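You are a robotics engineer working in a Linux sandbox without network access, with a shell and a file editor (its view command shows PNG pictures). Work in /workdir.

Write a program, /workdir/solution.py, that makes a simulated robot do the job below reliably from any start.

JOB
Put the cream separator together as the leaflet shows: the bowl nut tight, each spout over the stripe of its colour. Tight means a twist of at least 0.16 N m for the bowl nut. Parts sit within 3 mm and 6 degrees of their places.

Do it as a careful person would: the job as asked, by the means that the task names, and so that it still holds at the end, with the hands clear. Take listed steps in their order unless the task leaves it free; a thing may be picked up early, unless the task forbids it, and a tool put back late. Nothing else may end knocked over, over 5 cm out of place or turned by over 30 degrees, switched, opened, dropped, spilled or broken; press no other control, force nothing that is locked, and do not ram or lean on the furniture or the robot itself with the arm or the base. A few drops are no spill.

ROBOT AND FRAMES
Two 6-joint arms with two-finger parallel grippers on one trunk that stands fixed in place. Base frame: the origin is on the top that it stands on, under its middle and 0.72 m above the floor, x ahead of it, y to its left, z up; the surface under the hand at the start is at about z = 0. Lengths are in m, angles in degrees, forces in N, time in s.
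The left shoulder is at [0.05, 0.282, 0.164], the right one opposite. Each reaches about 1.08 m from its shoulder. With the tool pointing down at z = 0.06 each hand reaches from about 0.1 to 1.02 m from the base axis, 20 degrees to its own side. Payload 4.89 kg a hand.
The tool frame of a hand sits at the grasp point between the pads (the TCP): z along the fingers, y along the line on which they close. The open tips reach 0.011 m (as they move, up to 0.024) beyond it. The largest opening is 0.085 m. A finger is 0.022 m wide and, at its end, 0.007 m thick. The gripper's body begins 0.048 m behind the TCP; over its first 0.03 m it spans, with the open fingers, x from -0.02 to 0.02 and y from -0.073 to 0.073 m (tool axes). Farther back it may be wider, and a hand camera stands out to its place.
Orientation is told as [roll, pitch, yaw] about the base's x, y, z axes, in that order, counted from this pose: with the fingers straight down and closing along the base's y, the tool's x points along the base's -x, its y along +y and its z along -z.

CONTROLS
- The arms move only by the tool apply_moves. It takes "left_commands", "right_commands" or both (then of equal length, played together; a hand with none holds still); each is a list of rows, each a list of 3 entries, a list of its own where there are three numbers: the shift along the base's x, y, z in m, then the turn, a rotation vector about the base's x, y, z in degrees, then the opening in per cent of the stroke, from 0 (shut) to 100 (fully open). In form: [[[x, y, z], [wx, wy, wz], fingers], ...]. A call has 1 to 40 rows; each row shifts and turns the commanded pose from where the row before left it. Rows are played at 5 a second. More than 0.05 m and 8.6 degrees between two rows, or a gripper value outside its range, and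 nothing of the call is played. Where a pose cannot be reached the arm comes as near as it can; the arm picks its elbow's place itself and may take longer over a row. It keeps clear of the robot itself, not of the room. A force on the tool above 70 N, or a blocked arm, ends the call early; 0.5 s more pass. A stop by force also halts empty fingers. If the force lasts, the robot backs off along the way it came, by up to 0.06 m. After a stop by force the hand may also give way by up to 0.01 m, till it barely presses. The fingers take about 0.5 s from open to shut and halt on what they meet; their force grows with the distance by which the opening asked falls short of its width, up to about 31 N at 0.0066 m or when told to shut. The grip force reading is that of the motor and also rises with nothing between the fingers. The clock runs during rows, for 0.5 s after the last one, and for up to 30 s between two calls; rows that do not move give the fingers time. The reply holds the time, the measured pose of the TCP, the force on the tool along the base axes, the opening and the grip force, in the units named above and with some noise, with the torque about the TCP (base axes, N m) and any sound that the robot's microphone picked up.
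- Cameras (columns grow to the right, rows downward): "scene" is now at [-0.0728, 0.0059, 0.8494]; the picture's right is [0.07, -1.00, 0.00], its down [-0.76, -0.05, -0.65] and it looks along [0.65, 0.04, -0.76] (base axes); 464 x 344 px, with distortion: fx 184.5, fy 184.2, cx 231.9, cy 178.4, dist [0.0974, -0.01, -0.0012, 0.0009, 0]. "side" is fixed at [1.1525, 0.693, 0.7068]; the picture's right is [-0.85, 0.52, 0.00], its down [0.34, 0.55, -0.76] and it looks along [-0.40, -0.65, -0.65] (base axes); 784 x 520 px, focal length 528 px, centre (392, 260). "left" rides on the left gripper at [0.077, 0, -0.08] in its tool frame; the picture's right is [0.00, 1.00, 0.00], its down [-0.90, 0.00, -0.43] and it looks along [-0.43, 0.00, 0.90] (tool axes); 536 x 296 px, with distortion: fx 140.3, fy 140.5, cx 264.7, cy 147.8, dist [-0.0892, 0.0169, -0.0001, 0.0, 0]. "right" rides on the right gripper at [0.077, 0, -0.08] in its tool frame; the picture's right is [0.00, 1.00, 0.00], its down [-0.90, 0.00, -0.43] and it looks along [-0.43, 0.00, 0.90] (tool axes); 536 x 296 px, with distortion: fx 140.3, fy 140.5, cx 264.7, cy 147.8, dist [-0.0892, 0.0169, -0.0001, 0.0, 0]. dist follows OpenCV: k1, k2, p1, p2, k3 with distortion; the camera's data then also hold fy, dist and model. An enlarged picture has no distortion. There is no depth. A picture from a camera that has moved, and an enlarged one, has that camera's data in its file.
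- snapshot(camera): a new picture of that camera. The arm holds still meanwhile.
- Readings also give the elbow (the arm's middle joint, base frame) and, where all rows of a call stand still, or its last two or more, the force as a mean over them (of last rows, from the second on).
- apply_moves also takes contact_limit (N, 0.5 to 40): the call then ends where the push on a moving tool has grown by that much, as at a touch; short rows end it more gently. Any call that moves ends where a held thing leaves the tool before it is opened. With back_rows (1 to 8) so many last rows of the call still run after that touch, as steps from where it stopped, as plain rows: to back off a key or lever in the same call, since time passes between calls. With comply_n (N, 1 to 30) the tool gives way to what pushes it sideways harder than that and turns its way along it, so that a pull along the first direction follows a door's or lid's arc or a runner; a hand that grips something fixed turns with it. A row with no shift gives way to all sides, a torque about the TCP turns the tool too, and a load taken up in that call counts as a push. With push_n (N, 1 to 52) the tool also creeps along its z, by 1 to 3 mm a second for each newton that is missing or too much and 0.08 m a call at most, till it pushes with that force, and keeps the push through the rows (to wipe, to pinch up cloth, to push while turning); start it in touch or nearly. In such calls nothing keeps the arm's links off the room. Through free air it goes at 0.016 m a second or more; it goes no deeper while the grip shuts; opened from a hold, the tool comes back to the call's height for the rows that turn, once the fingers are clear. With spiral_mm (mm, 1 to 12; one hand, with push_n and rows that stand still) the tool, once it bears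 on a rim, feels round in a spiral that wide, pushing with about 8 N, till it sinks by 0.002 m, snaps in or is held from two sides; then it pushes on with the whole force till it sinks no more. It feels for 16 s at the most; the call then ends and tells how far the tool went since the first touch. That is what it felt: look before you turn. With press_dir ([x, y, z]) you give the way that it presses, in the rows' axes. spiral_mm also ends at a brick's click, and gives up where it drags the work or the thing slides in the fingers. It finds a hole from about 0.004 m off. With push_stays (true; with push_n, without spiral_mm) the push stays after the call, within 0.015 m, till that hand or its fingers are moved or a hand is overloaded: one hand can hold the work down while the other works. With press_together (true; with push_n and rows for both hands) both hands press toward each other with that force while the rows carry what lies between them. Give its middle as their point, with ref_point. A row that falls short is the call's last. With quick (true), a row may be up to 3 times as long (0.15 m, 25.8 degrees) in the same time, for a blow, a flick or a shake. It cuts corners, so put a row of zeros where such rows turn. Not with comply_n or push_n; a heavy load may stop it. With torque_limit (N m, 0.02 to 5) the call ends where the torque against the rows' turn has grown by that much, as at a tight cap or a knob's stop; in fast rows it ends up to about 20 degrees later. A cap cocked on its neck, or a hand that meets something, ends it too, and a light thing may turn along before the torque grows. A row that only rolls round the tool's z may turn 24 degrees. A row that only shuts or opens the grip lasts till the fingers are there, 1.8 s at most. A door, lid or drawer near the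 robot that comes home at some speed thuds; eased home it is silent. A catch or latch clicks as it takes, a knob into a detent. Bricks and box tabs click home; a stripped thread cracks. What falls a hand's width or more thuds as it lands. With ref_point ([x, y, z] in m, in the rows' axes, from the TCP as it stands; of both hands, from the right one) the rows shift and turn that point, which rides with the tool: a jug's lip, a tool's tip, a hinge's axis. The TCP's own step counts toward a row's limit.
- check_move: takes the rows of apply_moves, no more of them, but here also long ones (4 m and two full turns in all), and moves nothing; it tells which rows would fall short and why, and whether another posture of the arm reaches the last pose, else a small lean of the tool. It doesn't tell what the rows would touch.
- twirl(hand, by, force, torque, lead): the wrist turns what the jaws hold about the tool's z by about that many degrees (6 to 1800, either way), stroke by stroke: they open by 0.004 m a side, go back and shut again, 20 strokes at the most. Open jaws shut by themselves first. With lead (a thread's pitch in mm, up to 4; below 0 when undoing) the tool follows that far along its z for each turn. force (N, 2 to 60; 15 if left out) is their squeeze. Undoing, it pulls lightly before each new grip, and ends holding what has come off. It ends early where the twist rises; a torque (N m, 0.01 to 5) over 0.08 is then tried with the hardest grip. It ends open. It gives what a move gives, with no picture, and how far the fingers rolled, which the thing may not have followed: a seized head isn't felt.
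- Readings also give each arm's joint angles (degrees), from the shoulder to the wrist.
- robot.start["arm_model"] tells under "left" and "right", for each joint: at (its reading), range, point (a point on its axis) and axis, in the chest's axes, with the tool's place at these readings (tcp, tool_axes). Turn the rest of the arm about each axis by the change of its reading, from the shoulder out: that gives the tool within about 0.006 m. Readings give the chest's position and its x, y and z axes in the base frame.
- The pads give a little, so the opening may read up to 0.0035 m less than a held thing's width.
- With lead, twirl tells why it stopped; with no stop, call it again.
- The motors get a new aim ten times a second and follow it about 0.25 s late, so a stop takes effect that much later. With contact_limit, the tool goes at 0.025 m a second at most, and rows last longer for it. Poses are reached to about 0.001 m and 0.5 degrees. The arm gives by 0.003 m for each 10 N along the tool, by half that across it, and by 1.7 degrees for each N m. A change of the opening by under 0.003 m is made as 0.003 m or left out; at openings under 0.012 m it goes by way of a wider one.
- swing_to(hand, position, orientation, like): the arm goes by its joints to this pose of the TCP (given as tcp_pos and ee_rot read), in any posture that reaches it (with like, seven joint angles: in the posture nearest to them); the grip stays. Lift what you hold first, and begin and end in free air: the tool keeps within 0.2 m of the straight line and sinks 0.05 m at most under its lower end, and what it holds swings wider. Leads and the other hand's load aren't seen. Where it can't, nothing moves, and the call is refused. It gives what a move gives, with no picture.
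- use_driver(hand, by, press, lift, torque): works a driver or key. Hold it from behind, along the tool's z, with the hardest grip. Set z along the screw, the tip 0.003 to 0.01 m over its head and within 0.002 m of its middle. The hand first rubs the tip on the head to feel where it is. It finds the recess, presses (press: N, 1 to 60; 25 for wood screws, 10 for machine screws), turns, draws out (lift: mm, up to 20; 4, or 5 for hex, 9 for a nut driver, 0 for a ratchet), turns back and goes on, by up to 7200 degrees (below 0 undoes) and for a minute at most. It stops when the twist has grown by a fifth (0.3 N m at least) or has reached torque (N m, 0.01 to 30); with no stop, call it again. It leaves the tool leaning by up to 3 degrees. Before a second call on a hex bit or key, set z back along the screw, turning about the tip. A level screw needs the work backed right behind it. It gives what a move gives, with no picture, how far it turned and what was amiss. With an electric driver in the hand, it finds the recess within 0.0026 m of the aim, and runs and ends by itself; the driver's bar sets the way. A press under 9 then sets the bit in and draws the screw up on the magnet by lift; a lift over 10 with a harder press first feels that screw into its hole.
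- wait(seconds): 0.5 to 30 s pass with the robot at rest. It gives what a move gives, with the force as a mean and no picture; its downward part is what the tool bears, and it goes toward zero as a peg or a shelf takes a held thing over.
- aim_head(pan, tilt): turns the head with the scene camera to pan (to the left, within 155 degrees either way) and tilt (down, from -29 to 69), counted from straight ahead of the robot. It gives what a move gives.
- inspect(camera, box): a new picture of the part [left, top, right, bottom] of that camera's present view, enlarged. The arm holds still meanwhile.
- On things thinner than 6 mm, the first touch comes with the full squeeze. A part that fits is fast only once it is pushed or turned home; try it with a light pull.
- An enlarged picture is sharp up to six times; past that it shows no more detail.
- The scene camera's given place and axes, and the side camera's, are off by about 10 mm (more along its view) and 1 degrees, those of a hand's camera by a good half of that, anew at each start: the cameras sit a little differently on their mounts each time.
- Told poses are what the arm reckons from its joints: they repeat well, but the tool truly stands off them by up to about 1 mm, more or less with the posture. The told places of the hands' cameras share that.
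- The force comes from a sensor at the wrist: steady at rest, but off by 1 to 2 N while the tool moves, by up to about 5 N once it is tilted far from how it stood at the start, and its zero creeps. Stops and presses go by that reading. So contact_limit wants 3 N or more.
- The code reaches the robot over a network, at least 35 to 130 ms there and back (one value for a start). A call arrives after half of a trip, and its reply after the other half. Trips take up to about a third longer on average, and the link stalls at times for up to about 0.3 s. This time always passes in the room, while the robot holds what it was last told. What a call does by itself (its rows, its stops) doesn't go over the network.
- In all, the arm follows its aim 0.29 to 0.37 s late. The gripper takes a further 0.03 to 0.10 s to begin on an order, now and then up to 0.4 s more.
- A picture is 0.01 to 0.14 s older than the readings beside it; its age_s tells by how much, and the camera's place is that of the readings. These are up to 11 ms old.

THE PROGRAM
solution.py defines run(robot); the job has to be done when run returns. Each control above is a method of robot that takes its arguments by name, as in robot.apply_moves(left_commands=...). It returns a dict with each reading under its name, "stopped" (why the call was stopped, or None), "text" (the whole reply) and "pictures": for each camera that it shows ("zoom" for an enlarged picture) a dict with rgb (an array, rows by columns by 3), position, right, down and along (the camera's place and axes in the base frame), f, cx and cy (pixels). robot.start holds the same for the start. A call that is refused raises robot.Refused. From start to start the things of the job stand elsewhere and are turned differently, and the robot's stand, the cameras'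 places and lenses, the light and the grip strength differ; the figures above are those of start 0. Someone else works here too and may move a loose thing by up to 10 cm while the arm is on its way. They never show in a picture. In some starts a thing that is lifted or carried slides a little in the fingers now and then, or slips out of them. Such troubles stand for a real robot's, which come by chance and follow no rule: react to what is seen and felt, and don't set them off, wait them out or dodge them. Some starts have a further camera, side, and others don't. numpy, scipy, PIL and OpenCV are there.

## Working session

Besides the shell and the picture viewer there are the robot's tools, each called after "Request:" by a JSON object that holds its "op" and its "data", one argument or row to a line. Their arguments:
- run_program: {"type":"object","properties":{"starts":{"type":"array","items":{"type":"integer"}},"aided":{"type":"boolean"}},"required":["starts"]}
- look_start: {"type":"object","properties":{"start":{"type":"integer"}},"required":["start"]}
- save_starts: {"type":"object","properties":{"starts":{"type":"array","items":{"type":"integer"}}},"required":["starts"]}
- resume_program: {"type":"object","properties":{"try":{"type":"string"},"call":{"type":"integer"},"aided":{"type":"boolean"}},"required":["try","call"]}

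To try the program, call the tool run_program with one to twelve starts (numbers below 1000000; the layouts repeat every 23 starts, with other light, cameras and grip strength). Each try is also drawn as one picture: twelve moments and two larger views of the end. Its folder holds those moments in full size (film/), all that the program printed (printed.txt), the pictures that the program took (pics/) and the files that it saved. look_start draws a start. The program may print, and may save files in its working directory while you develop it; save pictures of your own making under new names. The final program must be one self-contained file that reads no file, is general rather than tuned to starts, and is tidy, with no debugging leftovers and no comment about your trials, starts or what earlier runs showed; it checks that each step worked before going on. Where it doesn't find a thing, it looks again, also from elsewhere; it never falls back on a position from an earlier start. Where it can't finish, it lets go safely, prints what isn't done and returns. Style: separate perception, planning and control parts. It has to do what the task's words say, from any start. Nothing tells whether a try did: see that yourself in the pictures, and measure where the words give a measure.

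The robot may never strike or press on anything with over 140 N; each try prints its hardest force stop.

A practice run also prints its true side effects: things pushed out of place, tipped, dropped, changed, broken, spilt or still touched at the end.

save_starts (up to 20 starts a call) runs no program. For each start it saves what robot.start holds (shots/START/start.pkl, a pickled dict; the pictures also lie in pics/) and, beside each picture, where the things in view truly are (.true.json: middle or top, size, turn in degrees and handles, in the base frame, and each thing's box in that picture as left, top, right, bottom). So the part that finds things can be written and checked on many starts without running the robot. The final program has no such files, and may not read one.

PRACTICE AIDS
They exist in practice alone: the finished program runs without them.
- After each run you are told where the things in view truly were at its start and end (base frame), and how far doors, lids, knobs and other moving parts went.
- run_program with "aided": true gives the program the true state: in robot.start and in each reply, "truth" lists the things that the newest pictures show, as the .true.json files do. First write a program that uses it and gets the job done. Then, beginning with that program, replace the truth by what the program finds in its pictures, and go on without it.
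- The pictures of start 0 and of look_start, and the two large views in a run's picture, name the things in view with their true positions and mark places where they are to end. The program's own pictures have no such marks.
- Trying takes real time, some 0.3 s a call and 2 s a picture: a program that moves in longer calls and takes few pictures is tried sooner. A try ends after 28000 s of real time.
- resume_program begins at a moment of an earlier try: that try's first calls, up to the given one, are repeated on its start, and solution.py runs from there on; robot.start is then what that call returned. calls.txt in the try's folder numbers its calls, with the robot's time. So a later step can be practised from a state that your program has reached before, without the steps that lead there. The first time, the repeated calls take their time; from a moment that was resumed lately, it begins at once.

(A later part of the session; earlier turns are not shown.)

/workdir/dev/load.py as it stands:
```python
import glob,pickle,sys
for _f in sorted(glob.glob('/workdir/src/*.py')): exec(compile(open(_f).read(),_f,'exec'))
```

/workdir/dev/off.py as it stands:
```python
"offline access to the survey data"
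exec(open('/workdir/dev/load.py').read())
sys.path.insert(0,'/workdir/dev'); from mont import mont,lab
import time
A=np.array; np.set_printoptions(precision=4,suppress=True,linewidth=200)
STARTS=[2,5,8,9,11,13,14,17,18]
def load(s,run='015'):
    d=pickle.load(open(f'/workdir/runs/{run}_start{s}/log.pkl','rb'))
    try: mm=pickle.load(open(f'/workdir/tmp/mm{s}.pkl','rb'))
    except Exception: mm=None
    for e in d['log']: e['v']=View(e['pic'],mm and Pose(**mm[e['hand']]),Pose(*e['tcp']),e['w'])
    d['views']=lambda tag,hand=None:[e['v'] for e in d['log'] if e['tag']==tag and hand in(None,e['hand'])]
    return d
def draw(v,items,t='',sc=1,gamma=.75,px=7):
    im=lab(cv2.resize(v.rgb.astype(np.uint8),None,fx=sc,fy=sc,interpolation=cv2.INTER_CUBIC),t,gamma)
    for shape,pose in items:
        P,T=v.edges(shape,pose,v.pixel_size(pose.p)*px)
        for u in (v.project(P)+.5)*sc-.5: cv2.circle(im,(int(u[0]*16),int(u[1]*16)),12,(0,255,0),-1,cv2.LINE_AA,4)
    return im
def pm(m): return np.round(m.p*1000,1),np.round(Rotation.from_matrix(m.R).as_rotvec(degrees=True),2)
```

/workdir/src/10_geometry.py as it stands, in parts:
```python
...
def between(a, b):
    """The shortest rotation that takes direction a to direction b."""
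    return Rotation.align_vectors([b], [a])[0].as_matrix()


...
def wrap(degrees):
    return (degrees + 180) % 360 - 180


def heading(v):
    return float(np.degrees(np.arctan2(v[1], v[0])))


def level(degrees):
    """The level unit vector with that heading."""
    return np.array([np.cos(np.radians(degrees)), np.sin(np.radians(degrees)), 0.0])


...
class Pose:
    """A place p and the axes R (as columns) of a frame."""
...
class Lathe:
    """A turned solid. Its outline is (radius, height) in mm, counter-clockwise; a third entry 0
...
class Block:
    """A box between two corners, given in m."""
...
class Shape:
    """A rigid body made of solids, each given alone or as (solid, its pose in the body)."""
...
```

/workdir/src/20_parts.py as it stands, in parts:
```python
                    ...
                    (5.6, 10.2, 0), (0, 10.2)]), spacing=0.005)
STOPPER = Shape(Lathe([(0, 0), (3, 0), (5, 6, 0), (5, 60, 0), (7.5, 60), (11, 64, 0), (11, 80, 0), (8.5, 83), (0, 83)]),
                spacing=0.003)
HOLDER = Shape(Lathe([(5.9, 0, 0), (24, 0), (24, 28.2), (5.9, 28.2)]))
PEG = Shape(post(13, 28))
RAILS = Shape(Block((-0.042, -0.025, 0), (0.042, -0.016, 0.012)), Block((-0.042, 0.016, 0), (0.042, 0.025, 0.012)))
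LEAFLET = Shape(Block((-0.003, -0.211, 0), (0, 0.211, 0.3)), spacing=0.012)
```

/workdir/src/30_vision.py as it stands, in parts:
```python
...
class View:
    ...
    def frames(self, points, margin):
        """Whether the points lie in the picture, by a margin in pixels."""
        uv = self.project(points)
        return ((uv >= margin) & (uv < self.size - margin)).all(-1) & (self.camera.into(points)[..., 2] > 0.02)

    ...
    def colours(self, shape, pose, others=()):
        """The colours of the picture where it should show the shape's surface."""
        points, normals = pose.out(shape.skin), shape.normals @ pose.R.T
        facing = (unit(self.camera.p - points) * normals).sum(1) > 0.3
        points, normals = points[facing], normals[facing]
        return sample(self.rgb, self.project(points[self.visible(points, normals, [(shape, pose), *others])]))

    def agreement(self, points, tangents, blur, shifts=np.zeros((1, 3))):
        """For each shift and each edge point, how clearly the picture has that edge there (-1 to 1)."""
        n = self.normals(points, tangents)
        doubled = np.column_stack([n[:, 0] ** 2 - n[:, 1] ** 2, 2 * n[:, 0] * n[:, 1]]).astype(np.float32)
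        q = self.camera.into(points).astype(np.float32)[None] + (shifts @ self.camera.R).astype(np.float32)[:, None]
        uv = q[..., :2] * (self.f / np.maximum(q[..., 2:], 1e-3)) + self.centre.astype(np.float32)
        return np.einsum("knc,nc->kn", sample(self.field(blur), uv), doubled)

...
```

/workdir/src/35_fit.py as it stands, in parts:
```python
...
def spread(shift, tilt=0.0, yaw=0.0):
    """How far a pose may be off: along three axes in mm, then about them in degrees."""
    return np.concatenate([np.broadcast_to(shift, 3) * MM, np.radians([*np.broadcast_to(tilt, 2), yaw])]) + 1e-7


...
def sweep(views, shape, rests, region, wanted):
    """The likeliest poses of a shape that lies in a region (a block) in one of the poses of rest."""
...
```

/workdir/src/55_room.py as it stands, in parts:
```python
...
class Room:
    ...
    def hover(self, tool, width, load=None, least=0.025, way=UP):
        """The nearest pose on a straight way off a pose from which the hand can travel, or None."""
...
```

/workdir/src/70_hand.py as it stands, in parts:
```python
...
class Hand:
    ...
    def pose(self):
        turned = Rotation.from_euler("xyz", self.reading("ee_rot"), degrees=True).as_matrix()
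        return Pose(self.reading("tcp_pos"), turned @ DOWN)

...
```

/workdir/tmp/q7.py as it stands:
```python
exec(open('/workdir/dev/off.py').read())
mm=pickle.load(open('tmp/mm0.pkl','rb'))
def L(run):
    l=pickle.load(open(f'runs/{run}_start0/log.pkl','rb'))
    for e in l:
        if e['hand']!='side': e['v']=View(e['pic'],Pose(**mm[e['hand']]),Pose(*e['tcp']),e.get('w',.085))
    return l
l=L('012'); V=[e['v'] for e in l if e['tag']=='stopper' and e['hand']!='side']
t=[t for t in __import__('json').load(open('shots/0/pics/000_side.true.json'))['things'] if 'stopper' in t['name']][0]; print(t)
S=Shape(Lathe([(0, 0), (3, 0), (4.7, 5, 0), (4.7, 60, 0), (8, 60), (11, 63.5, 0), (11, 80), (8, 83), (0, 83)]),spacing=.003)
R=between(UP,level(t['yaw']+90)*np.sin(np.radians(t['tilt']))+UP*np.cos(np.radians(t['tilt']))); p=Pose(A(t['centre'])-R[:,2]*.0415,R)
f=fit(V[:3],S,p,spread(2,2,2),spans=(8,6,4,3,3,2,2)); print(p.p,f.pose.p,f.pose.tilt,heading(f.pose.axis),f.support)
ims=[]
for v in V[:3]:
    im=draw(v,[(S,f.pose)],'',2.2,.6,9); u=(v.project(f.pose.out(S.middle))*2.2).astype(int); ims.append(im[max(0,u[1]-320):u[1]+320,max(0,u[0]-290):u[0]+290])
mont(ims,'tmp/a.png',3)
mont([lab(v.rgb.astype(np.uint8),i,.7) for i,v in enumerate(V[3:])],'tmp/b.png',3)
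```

View /workdir/tmp/a.png

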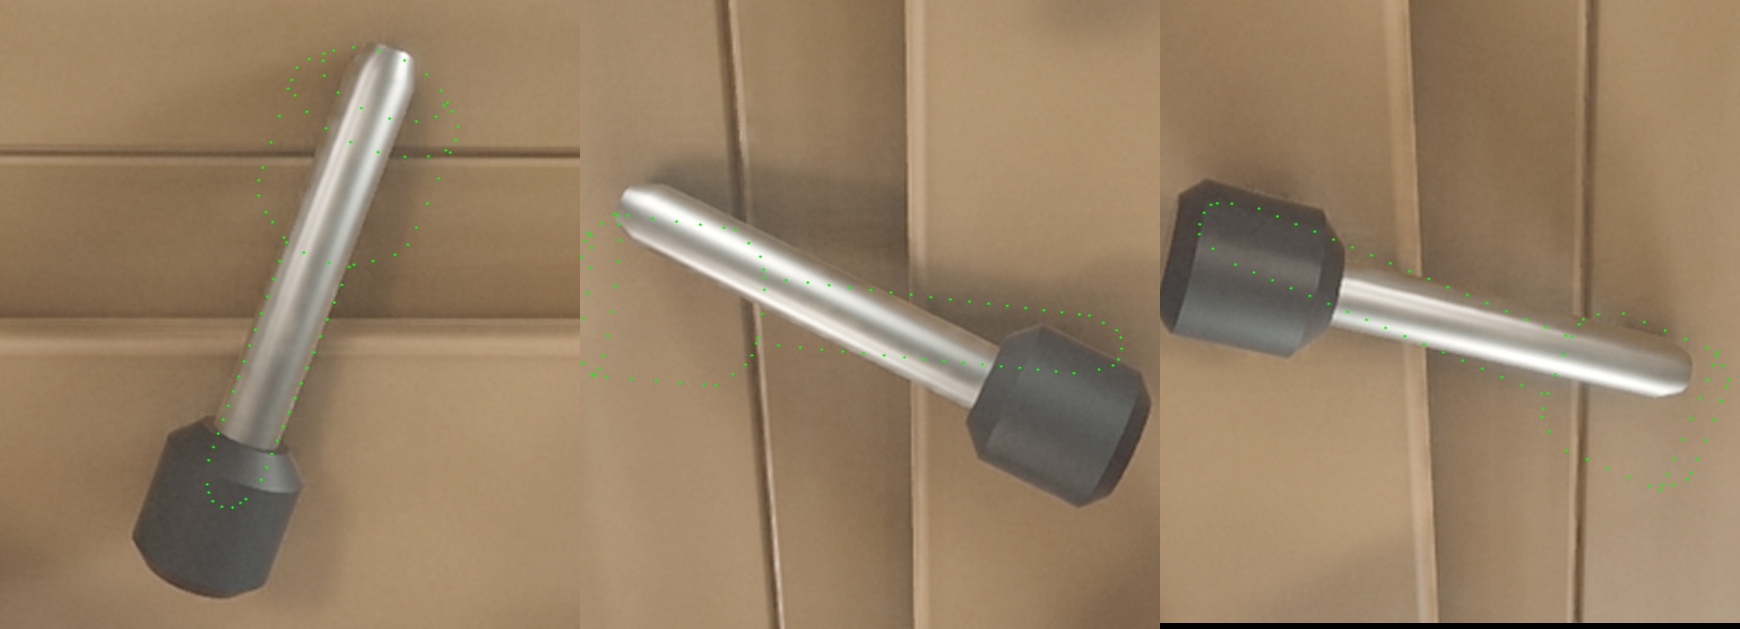

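View /workdir/tmp/b.png

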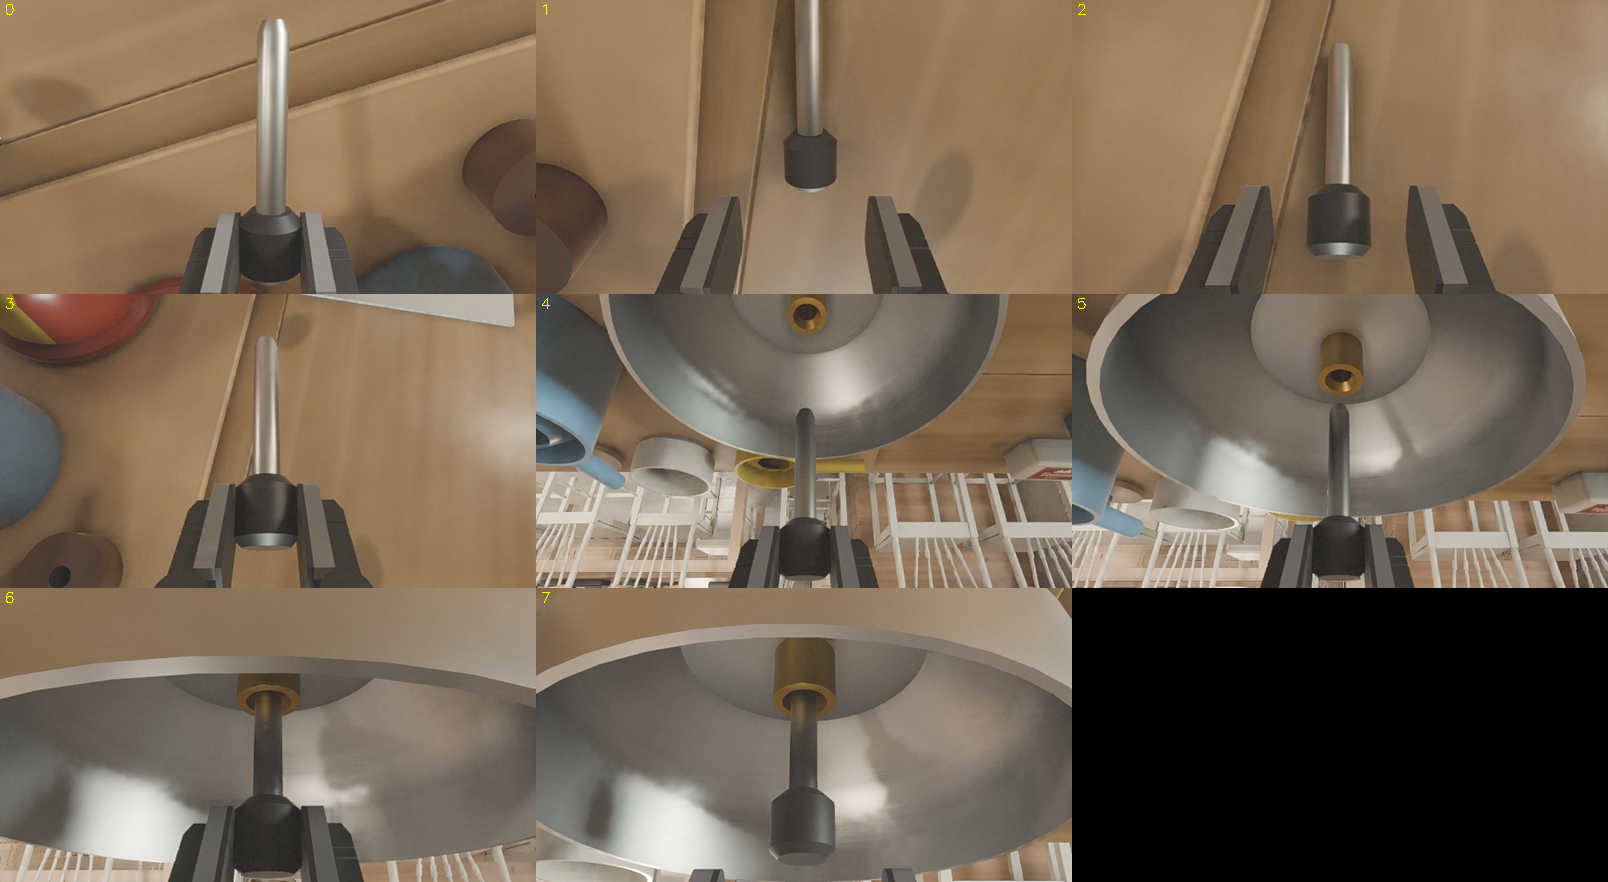

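```bash
cd /workdir && sed -i "s/t\['yaw'\]+90/t['yaw']-90/; s/S=Shape(Lathe.*/S=Shape(Lathe([(0, 0), (3, 0), (5, 5, 0), (5, 60, 0), (6.5, 60), (11, 65, 0), (11, 80, 0), (8, 83), (0, 83)]),spacing=.003)/" tmp/q7.py && python3 tmp/q7.py && python3 - <<'E'
s=open('/workdir/src/20_parts.py').read()
a=s.index('STOPPER = '); b=s.index('HOLDER = ')
s=s[:a]+'''STOPPER = Shape(Lathe([(0, 0), (3, 0), (5, 5, 0), (5, 60, 0), (6.5, 60), (11, 65, 0), (11, 80, 0), (8, 83), (0, 83)]),
                spacing=0.003)
'''+s[b:]
s=s.replace("RAILS = Shape(Block((-0.042, -0.025, 0), (0.042, -0.016, 0.012)), Block((-0.042, 0.016, 0), (0.042, 0.025, 0.012)))","RAILS = Shape(Block((-0.04, -0.024, 0), (0.04, -0.016, 0.012)), Block((-0.04, 0.016, 0), (0.04, 0.024, 0.012)))")
s+='''DASHER = Shape(Lathe([(0, 125), (24.5, 125, 0), (24.5, 137, 0), (24.5, 140), (15, 140, 0), (15, 158.5), (3.5, 158.5),
                      (3.5, 140, 0), (0, 140)]))
'''
open('/workdir/src/20_parts.py','w').write(s)
E
cat > tmp/q8.py <<'E'
exec(open('/workdir/dev/off.py').read())
def col(V,sh,p):
    l=np.log(np.vstack([v.colours(sh,p) for v in V])+8); return np.round(np.median(np.c_[l[:,0]-l[:,1],l[:,2]-l[:,1],l[:,1]],0),2)
def lying(hd,tilt,z):
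    R=between(UP,level(hd)*np.sin(np.radians(tilt))+UP*np.cos(np.radians(tilt))); return Pose(UP*z-R[:,2]*.0415,R)
for s in STARTS:
    d=load(s); V=d['views']('dasher'); t=time.time()
    for mount in (None,'told'):
        if mount: V[0].camera=V[0].told
        C=sweep(V,DASHER,[Pose()],Block((.1,-.45,0),(.32,-.05,0)),5); F=sorted([fit(V,DASHER,p,spread((4,4,.1))) for p in C],key=lambda f:-f.support)
        print(s,'dasher',*[f'{np.round(f.pose.p-d["B"],3)[:2]} {f.support:.2f}' for f in F[:2]],col(V,DASHER,F[0].pose),end=' | ')
    print()
    V=d['views']('survey'); tr=[t for t in d['start'] if t['name']=='tap stopper'][0]; t=time.time()
    rests=[lying(h,84,.016) for h in range(0,360,12)]+[Pose()]
    C=sweep(V,STOPPER,rests,Block((.48,-.2,0),(.74,.3,0)),8); F=[]
    for p in C:
        c=p.out(STOPPER.middle); W=[v for v in V if v.frames(c,-15)]
        F.append(fit(W,STOPPER,p,spread((4,4,5),8,8),frame=Pose(c),spans=(6,4,3,2,2)))
    F.sort(key=lambda f:-f.support); f=F[0]
    print('   stopper',round(time.time()-t,1),np.round((f.pose.out(STOPPER.middle)-tr['centre'])*1000,1),round(f.pose.tilt),tr['tilt'],round(wrap(heading(f.pose.axis)-tr['yaw']+90)),[round(f.support,2) for f in F[:4]],col(V,STOPPER,f.pose))
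E
python3 tmp/q8.py
```

```text
{'name': 'tap stopper', 'centre': [0.571, 0.088, 0.015], 'size': [0.022, 0.022, 0.083], 'yaw': 72.0, 'tilt': 75, 'foot_top_z': [-0.009, 0.038], 'box': [458, 248, 498, 260]}
[0.5329 0.1004 0.0043] [0.5337 0.1023 0.0036] 74.7114444987136 -21.39801711109469 0.6402315265295693
2 dasher [-0.515 -0.171] 0.35 [-0.483 -0.117] 0.25 [ 0.22 -0.15  3.55] | 2 dasher [-0.513 -0.176] 0.40 [-0.482 -0.123] 0.30 [ 0.22 -0.16  3.55] | 
   stopper 4.5 [-0.7 -1.   0.5] 83 81 0 [np.float64(0.59), np.float64(0.41), np.float64(0.35), np.float64(0.3)] [ 0.08 -0.09  4.3 ]
5 dasher [-0.516 -0.17 ] 0.27 [-0.461 -0.169] 0.24 [ 0.22 -0.13  3.55] | 5 dasher [-0.528 -0.18 ] 0.24 [-0.501 -0.012] 0.24 [ 0.22 -0.13  3.54] | 
   stopper 4.5 [-1.8  0.8  1.9] 81 75 0 [np.float64(0.5), np.float64(0.48), np.float64(0.43), np.float64(0.36)] [ 0.11 -0.1   3.86]
8 dasher [-0.515 -0.169] 0.26 [-0.429 -0.106] 0.20 [ 0.24 -0.11  3.58] | 8 dasher [-0.517 -0.173] 0.37 [-0.484 -0.13 ] 0.23 [ 0.24 -0.12  3.59] | 
   stopper 4.9 [ 0.1 -2.7  1.3] 87 84 -171 [np.float64(0.47), np.float64(0.45), np.float64(0.39), np.float64(0.35)] [ 0.19 -0.12  4.44]
9 dasher [-0.516 -0.168] 0.36 [-0.495 -0.094] 0.33 [ 0.21 -0.16  3.79] | 9 dasher [-0.52  -0.175] 0.32 [-0.668 -0.15 ] 0.24 [ 0.21 -0.15  3.79] | 
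   stopper 4.7 [-0.   0.5 -2.6] 81 84 -1 [np.float64(0.43), np.float64(0.33), np.float64(0.31), np.float64(0.29)] [ 0.15 -0.12  3.78]
11 dasher [-0.517 -0.169] 0.29 [-0.432  0.009] 0.17 [ 0.25 -0.12  3.63] | 11 dasher [-0.602 -0.295] 0.25 [-0.513 -0.179] 0.24 [ 0.17 -0.12  3.65] | 
   stopper 4.8 [-0.5  0.9  3. ] 89 84 -1 [np.float64(0.5), np.float64(0.35), np.float64(0.24), np.float64(0.23)] [ 0.15 -0.09  4.86]
13 dasher [-0.515 -0.17 ] 0.31 [-0.487 -0.119] 0.20 [ 0.23 -0.13  3.55] | 13 dasher [-0.522 -0.171] 0.34 [-0.468 -0.094] 0.21 [ 0.23 -0.13  3.55] | 
   stopper 4.5 [-1.1  0.8 -4.1] 1 0 -89 [np.float64(0.56), np.float64(0.41), np.float64(0.36), np.float64(0.34)] [ 0.1  -0.05  3.66]
14 dasher [-0.518 -0.167] 0.28 [-0.486 -0.114] 0.26 [ 0.16 -0.12  3.7 ] | 14 dasher [-0.509 -0.166] 0.37 [-0.479 -0.116] 0.27 [ 0.16 -0.12  3.73] | 
   stopper 4.8 [149.2 292.8  22.9] 3 75 35 [np.float64(0.3), np.float64(0.3), np.float64(0.29), np.float64(0.27)] [ 0.1  -0.11  4.  ]
17 dasher [-0.517 -0.169] 0.44 [-0.467 -0.16 ] 0.29 [ 0.2  -0.17  3.82] | 17 dasher [-0.506 -0.164] 0.48 [-0.459 -0.155] 0.29 [ 0.2  -0.17  3.81] | 
   stopper 4.8 [ 0.9 -0.7 -1.4] 94 96 -4 [np.float64(0.53), np.float64(0.45), np.float64(0.27), np.float64(0.21)] [ 0.08 -0.12  4.01]
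18 dasher [-0.516 -0.17 ] 0.40 [-0.497 -0.094] 0.25 [ 0.16 -0.11  3.8 ] | 18 dasher [-0.517 -0.181] 0.35 [-0.497 -0.102] 0.27 [ 0.16 -0.11  3.82] | 
   stopper 4.5 [ 1.9 -1.8 -5. ] 78 84 4 [np.float64(0.41), np.float64(0.33), np.float64(0.29), np.float64(0.19)] [ 0.09 -0.04  3.91]
```

View /workdir/tmp/a.png

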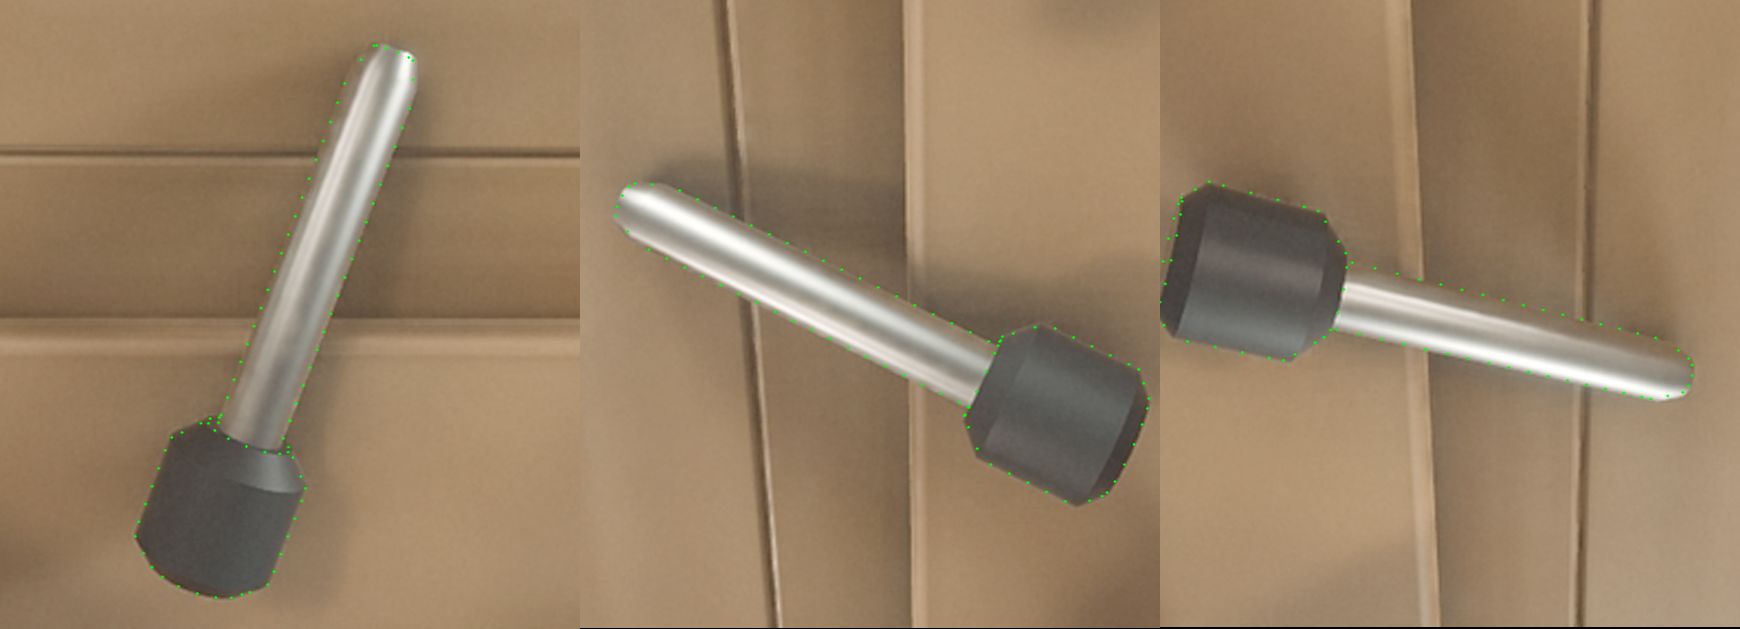

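```bash
cd /workdir
cat > tmp/q9.py <<'E'
exec(open('/workdir/dev/off.py').read())
from scipy.ndimage import maximum_filter
D={s:load(s) for s in STARTS}
rs=np.arange(.002,.04,.0005); zs=np.arange(.11,.17,.0005); phi=np.linspace(0,2*np.pi,60,endpoint=False); M=np.zeros((len(zs),len(rs)))
for s,d in D.items():
    v=d['views']('dasher')[0]; c=fit([v],Shape(Lathe([(3.5,150,0),(15,150,0),(15,158.5),(3.5,158.5)])),Pose(d['B']*[1,1,0]+[-.516,-.17,0]),spread((2,2,.1))).pose.p
    for j,r in enumerate(rs):
        M[:,j]+=v.agreement(np.c_[r*np.cos(phi),r*np.sin(phi),phi*0]+c,np.c_[-np.sin(phi),np.cos(phi),phi*0],.7,zs[:,None]*UP).mean(1)/9
i,j=np.nonzero((M==maximum_filter(M,(7,5)))&(M>.05)); o=np.argsort(-M[i,j])[:10]; print([(round(rs[j[k]]*1000,1),round(zs[i[k]]*1000,1),round(M[i[k],j[k]],2)) for k in o])
E
python3 tmp/q9.py | sed 's/np.float64//g'
```

```text
[((4.0), (158.5), (0.74)), ((28.0), (137.0), (0.44)), ((15.0), (158.5), (0.33)), ((10.5), (164.0), (0.22)), ((10.5), (153.0), (0.18)), ((4.5), (169.0), (0.07)), ((12.0), (118.0), (0.07)), ((8.5), (139.0), (0.07)), ((6.0), (113.0), (0.06)), ((4.0), (148.0), (0.05))]
```

```bash
cd /workdir && ls -la . src dev tmp && wc -l src/*
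```

```text
.:
total 52
drwxr-xr-x  9 agent agent 4096 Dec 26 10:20 .
drwxr-xr-x 22 root  root  4096 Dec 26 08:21 ..
drwxr-xr-x  3 agent agent 4096 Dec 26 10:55 dev
-rw-r--r--  1 agent agent  668 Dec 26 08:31 m.py
drwxr-xr-x  2 agent agent 4096 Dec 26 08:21 pics
drwxr-xr-x 29 agent agent 4096 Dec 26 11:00 runs
drwxr-xr-x 21 agent agent 4096 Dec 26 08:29 shots
-rw-r--r--  1 agent agent 1118 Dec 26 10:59 solution.py
drwxr-xr-x  2 agent agent 4096 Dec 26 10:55 src
drwxr-xr-x  3 agent agent 4096 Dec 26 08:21 start0
drwxr-xr-x  2 agent agent 4096 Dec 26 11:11 tmp

dev:
total 80
drwxr-xr-x 3 agent agent 4096 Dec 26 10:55 .
drwxr-xr-x 9 agent agent 4096 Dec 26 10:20 ..
drwxr-xr-x 2 agent agent 4096 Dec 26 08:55 __pycache__
-rw-r--r-- 1 agent agent 3788 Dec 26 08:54 base.py
-rw-r--r-- 1 agent agent 3031 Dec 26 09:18 exp.py
-rw-r--r-- 1 agent agent 1066 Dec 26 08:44 g1.py
-rw-r--r-- 1 agent agent  979 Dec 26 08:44 g2.py
-rw-r--r-- 1 agent agent 2119 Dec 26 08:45 g3.py
-rw-r--r-- 1 agent agent 1640 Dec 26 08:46 g4.py
-rw-r--r-- 1 agent agent 6316 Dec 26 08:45 geo.py
-rw-r--r-- 1 agent agent  584 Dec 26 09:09 l1.py
-rw-r--r-- 1 agent agent 1491 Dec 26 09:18 l2.py
-rwxr-xr-x 1 agent agent   65 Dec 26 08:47 last.sh
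-rw-r--r-- 1 agent agent  114 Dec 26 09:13 load.py
-rw-r--r-- 1 agent agent  968 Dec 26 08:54 mont.py
-rw-r--r-- 1 agent agent 1120 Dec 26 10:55 off.py
-rw-r--r-- 1 agent agent  392 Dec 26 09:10 ov.py
-rw-r--r-- 1 agent agent 1614 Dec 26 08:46 prof0.py
-rw-r--r-- 1 agent agent 1278 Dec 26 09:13 t1.py

src:
total 68
drwxr-xr-x 2 agent agent 4096 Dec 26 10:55 .
drwxr-xr-x 9 agent agent 4096 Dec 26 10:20 ..
-rw-r--r-- 1 agent agent  272 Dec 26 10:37 00_head.py
-rw-r--r-- 1 agent agent 8660 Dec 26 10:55 10_geometry.py
-rw-r--r-- 1 agent agent 4394 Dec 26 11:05 20_parts.py
-rw-r--r-- 1 agent agent 7938 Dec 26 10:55 30_vision.py
-rw-r--r-- 1 agent agent 5738 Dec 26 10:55 35_fit.py
-rw-r--r-- 1 agent agent 4119 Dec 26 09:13 50_arm.py
-rw-r--r-- 1 agent agent 5523 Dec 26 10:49 55_room.py
-rw-r--r-- 1 agent agent 3521 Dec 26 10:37 70_hand.py

tmp:
total 2724
drwxr-xr-x 2 agent agent    4096 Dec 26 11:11 .
drwxr-xr-x 9 agent agent    4096 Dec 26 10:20 ..
-rw-r--r-- 1 agent agent 1014782 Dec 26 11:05 a.png
-rw-r--r-- 1 agent agent 1596424 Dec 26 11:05 b.png
-rw-r--r-- 1 agent agent   23952 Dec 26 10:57 cand13.pkl
-rw-r--r-- 1 agent agent   29894 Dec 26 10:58 cand2.pkl
-rw-r--r-- 1 agent agent     507 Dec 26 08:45 mm.pkl
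-rw-r--r-- 1 agent agent     507 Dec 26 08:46 mm0.pkl
-rw-r--r-- 1 agent agent     473 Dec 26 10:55 mm11.pkl
-rw-r--r-- 1 agent agent     473 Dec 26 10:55 mm13.pkl
-rw-r--r-- 1 agent agent     473 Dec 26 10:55 mm14.pkl
-rw-r--r-- 1 agent agent     473 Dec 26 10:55 mm17.pkl
-rw-r--r-- 1 agent agent     473 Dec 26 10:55 mm18.pkl
-rw-r--r-- 1 agent agent     473 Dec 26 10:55 mm2.pkl
-rw-r--r-- 1 agent agent     473 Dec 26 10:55 mm5.pkl
-rw-r--r-- 1 agent agent     473 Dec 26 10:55 mm8.pkl
-rw-r--r-- 1 agent agent     473 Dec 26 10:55 mm9.pkl
-rw-r--r-- 1 agent agent     288 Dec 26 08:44 mr.pkl
-rw-r--r-- 1 agent agent    4930 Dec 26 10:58 o1.txt
-rw-r--r-- 1 agent agent    3941 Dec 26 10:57 o2.txt
-rw-r--r-- 1 agent agent     449 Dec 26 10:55 q.py
-rw-r--r-- 1 agent agent    1001 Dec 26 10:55 q2.py
-rw-r--r-- 1 agent agent    1629 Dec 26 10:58 q3.py
-rw-r--r-- 1 agent agent     839 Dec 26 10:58 q4.py
-rw-r--r-- 1 agent agent    1401 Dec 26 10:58 q5.py
-rw-r--r-- 1 agent agent     611 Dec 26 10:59 q6.py
-rw-r--r-- 1 agent agent    1162 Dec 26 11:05 q7.py
-rw-r--r-- 1 agent agent    1449 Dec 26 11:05 q8.py
-rw-r--r-- 1 agent agent     772 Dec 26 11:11 q9.py
-rw-r--r-- 1 agent agent   12129 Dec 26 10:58 where.pkl
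   10 src/00_head.py
  210 src/10_geometry.py
   68 src/20_parts.py
  144 src/30_vision.py
  112 src/35_fit.py
   75 src/50_arm.py
  105 src/55_room.py
   78 src/70_hand.py
  802 total
```

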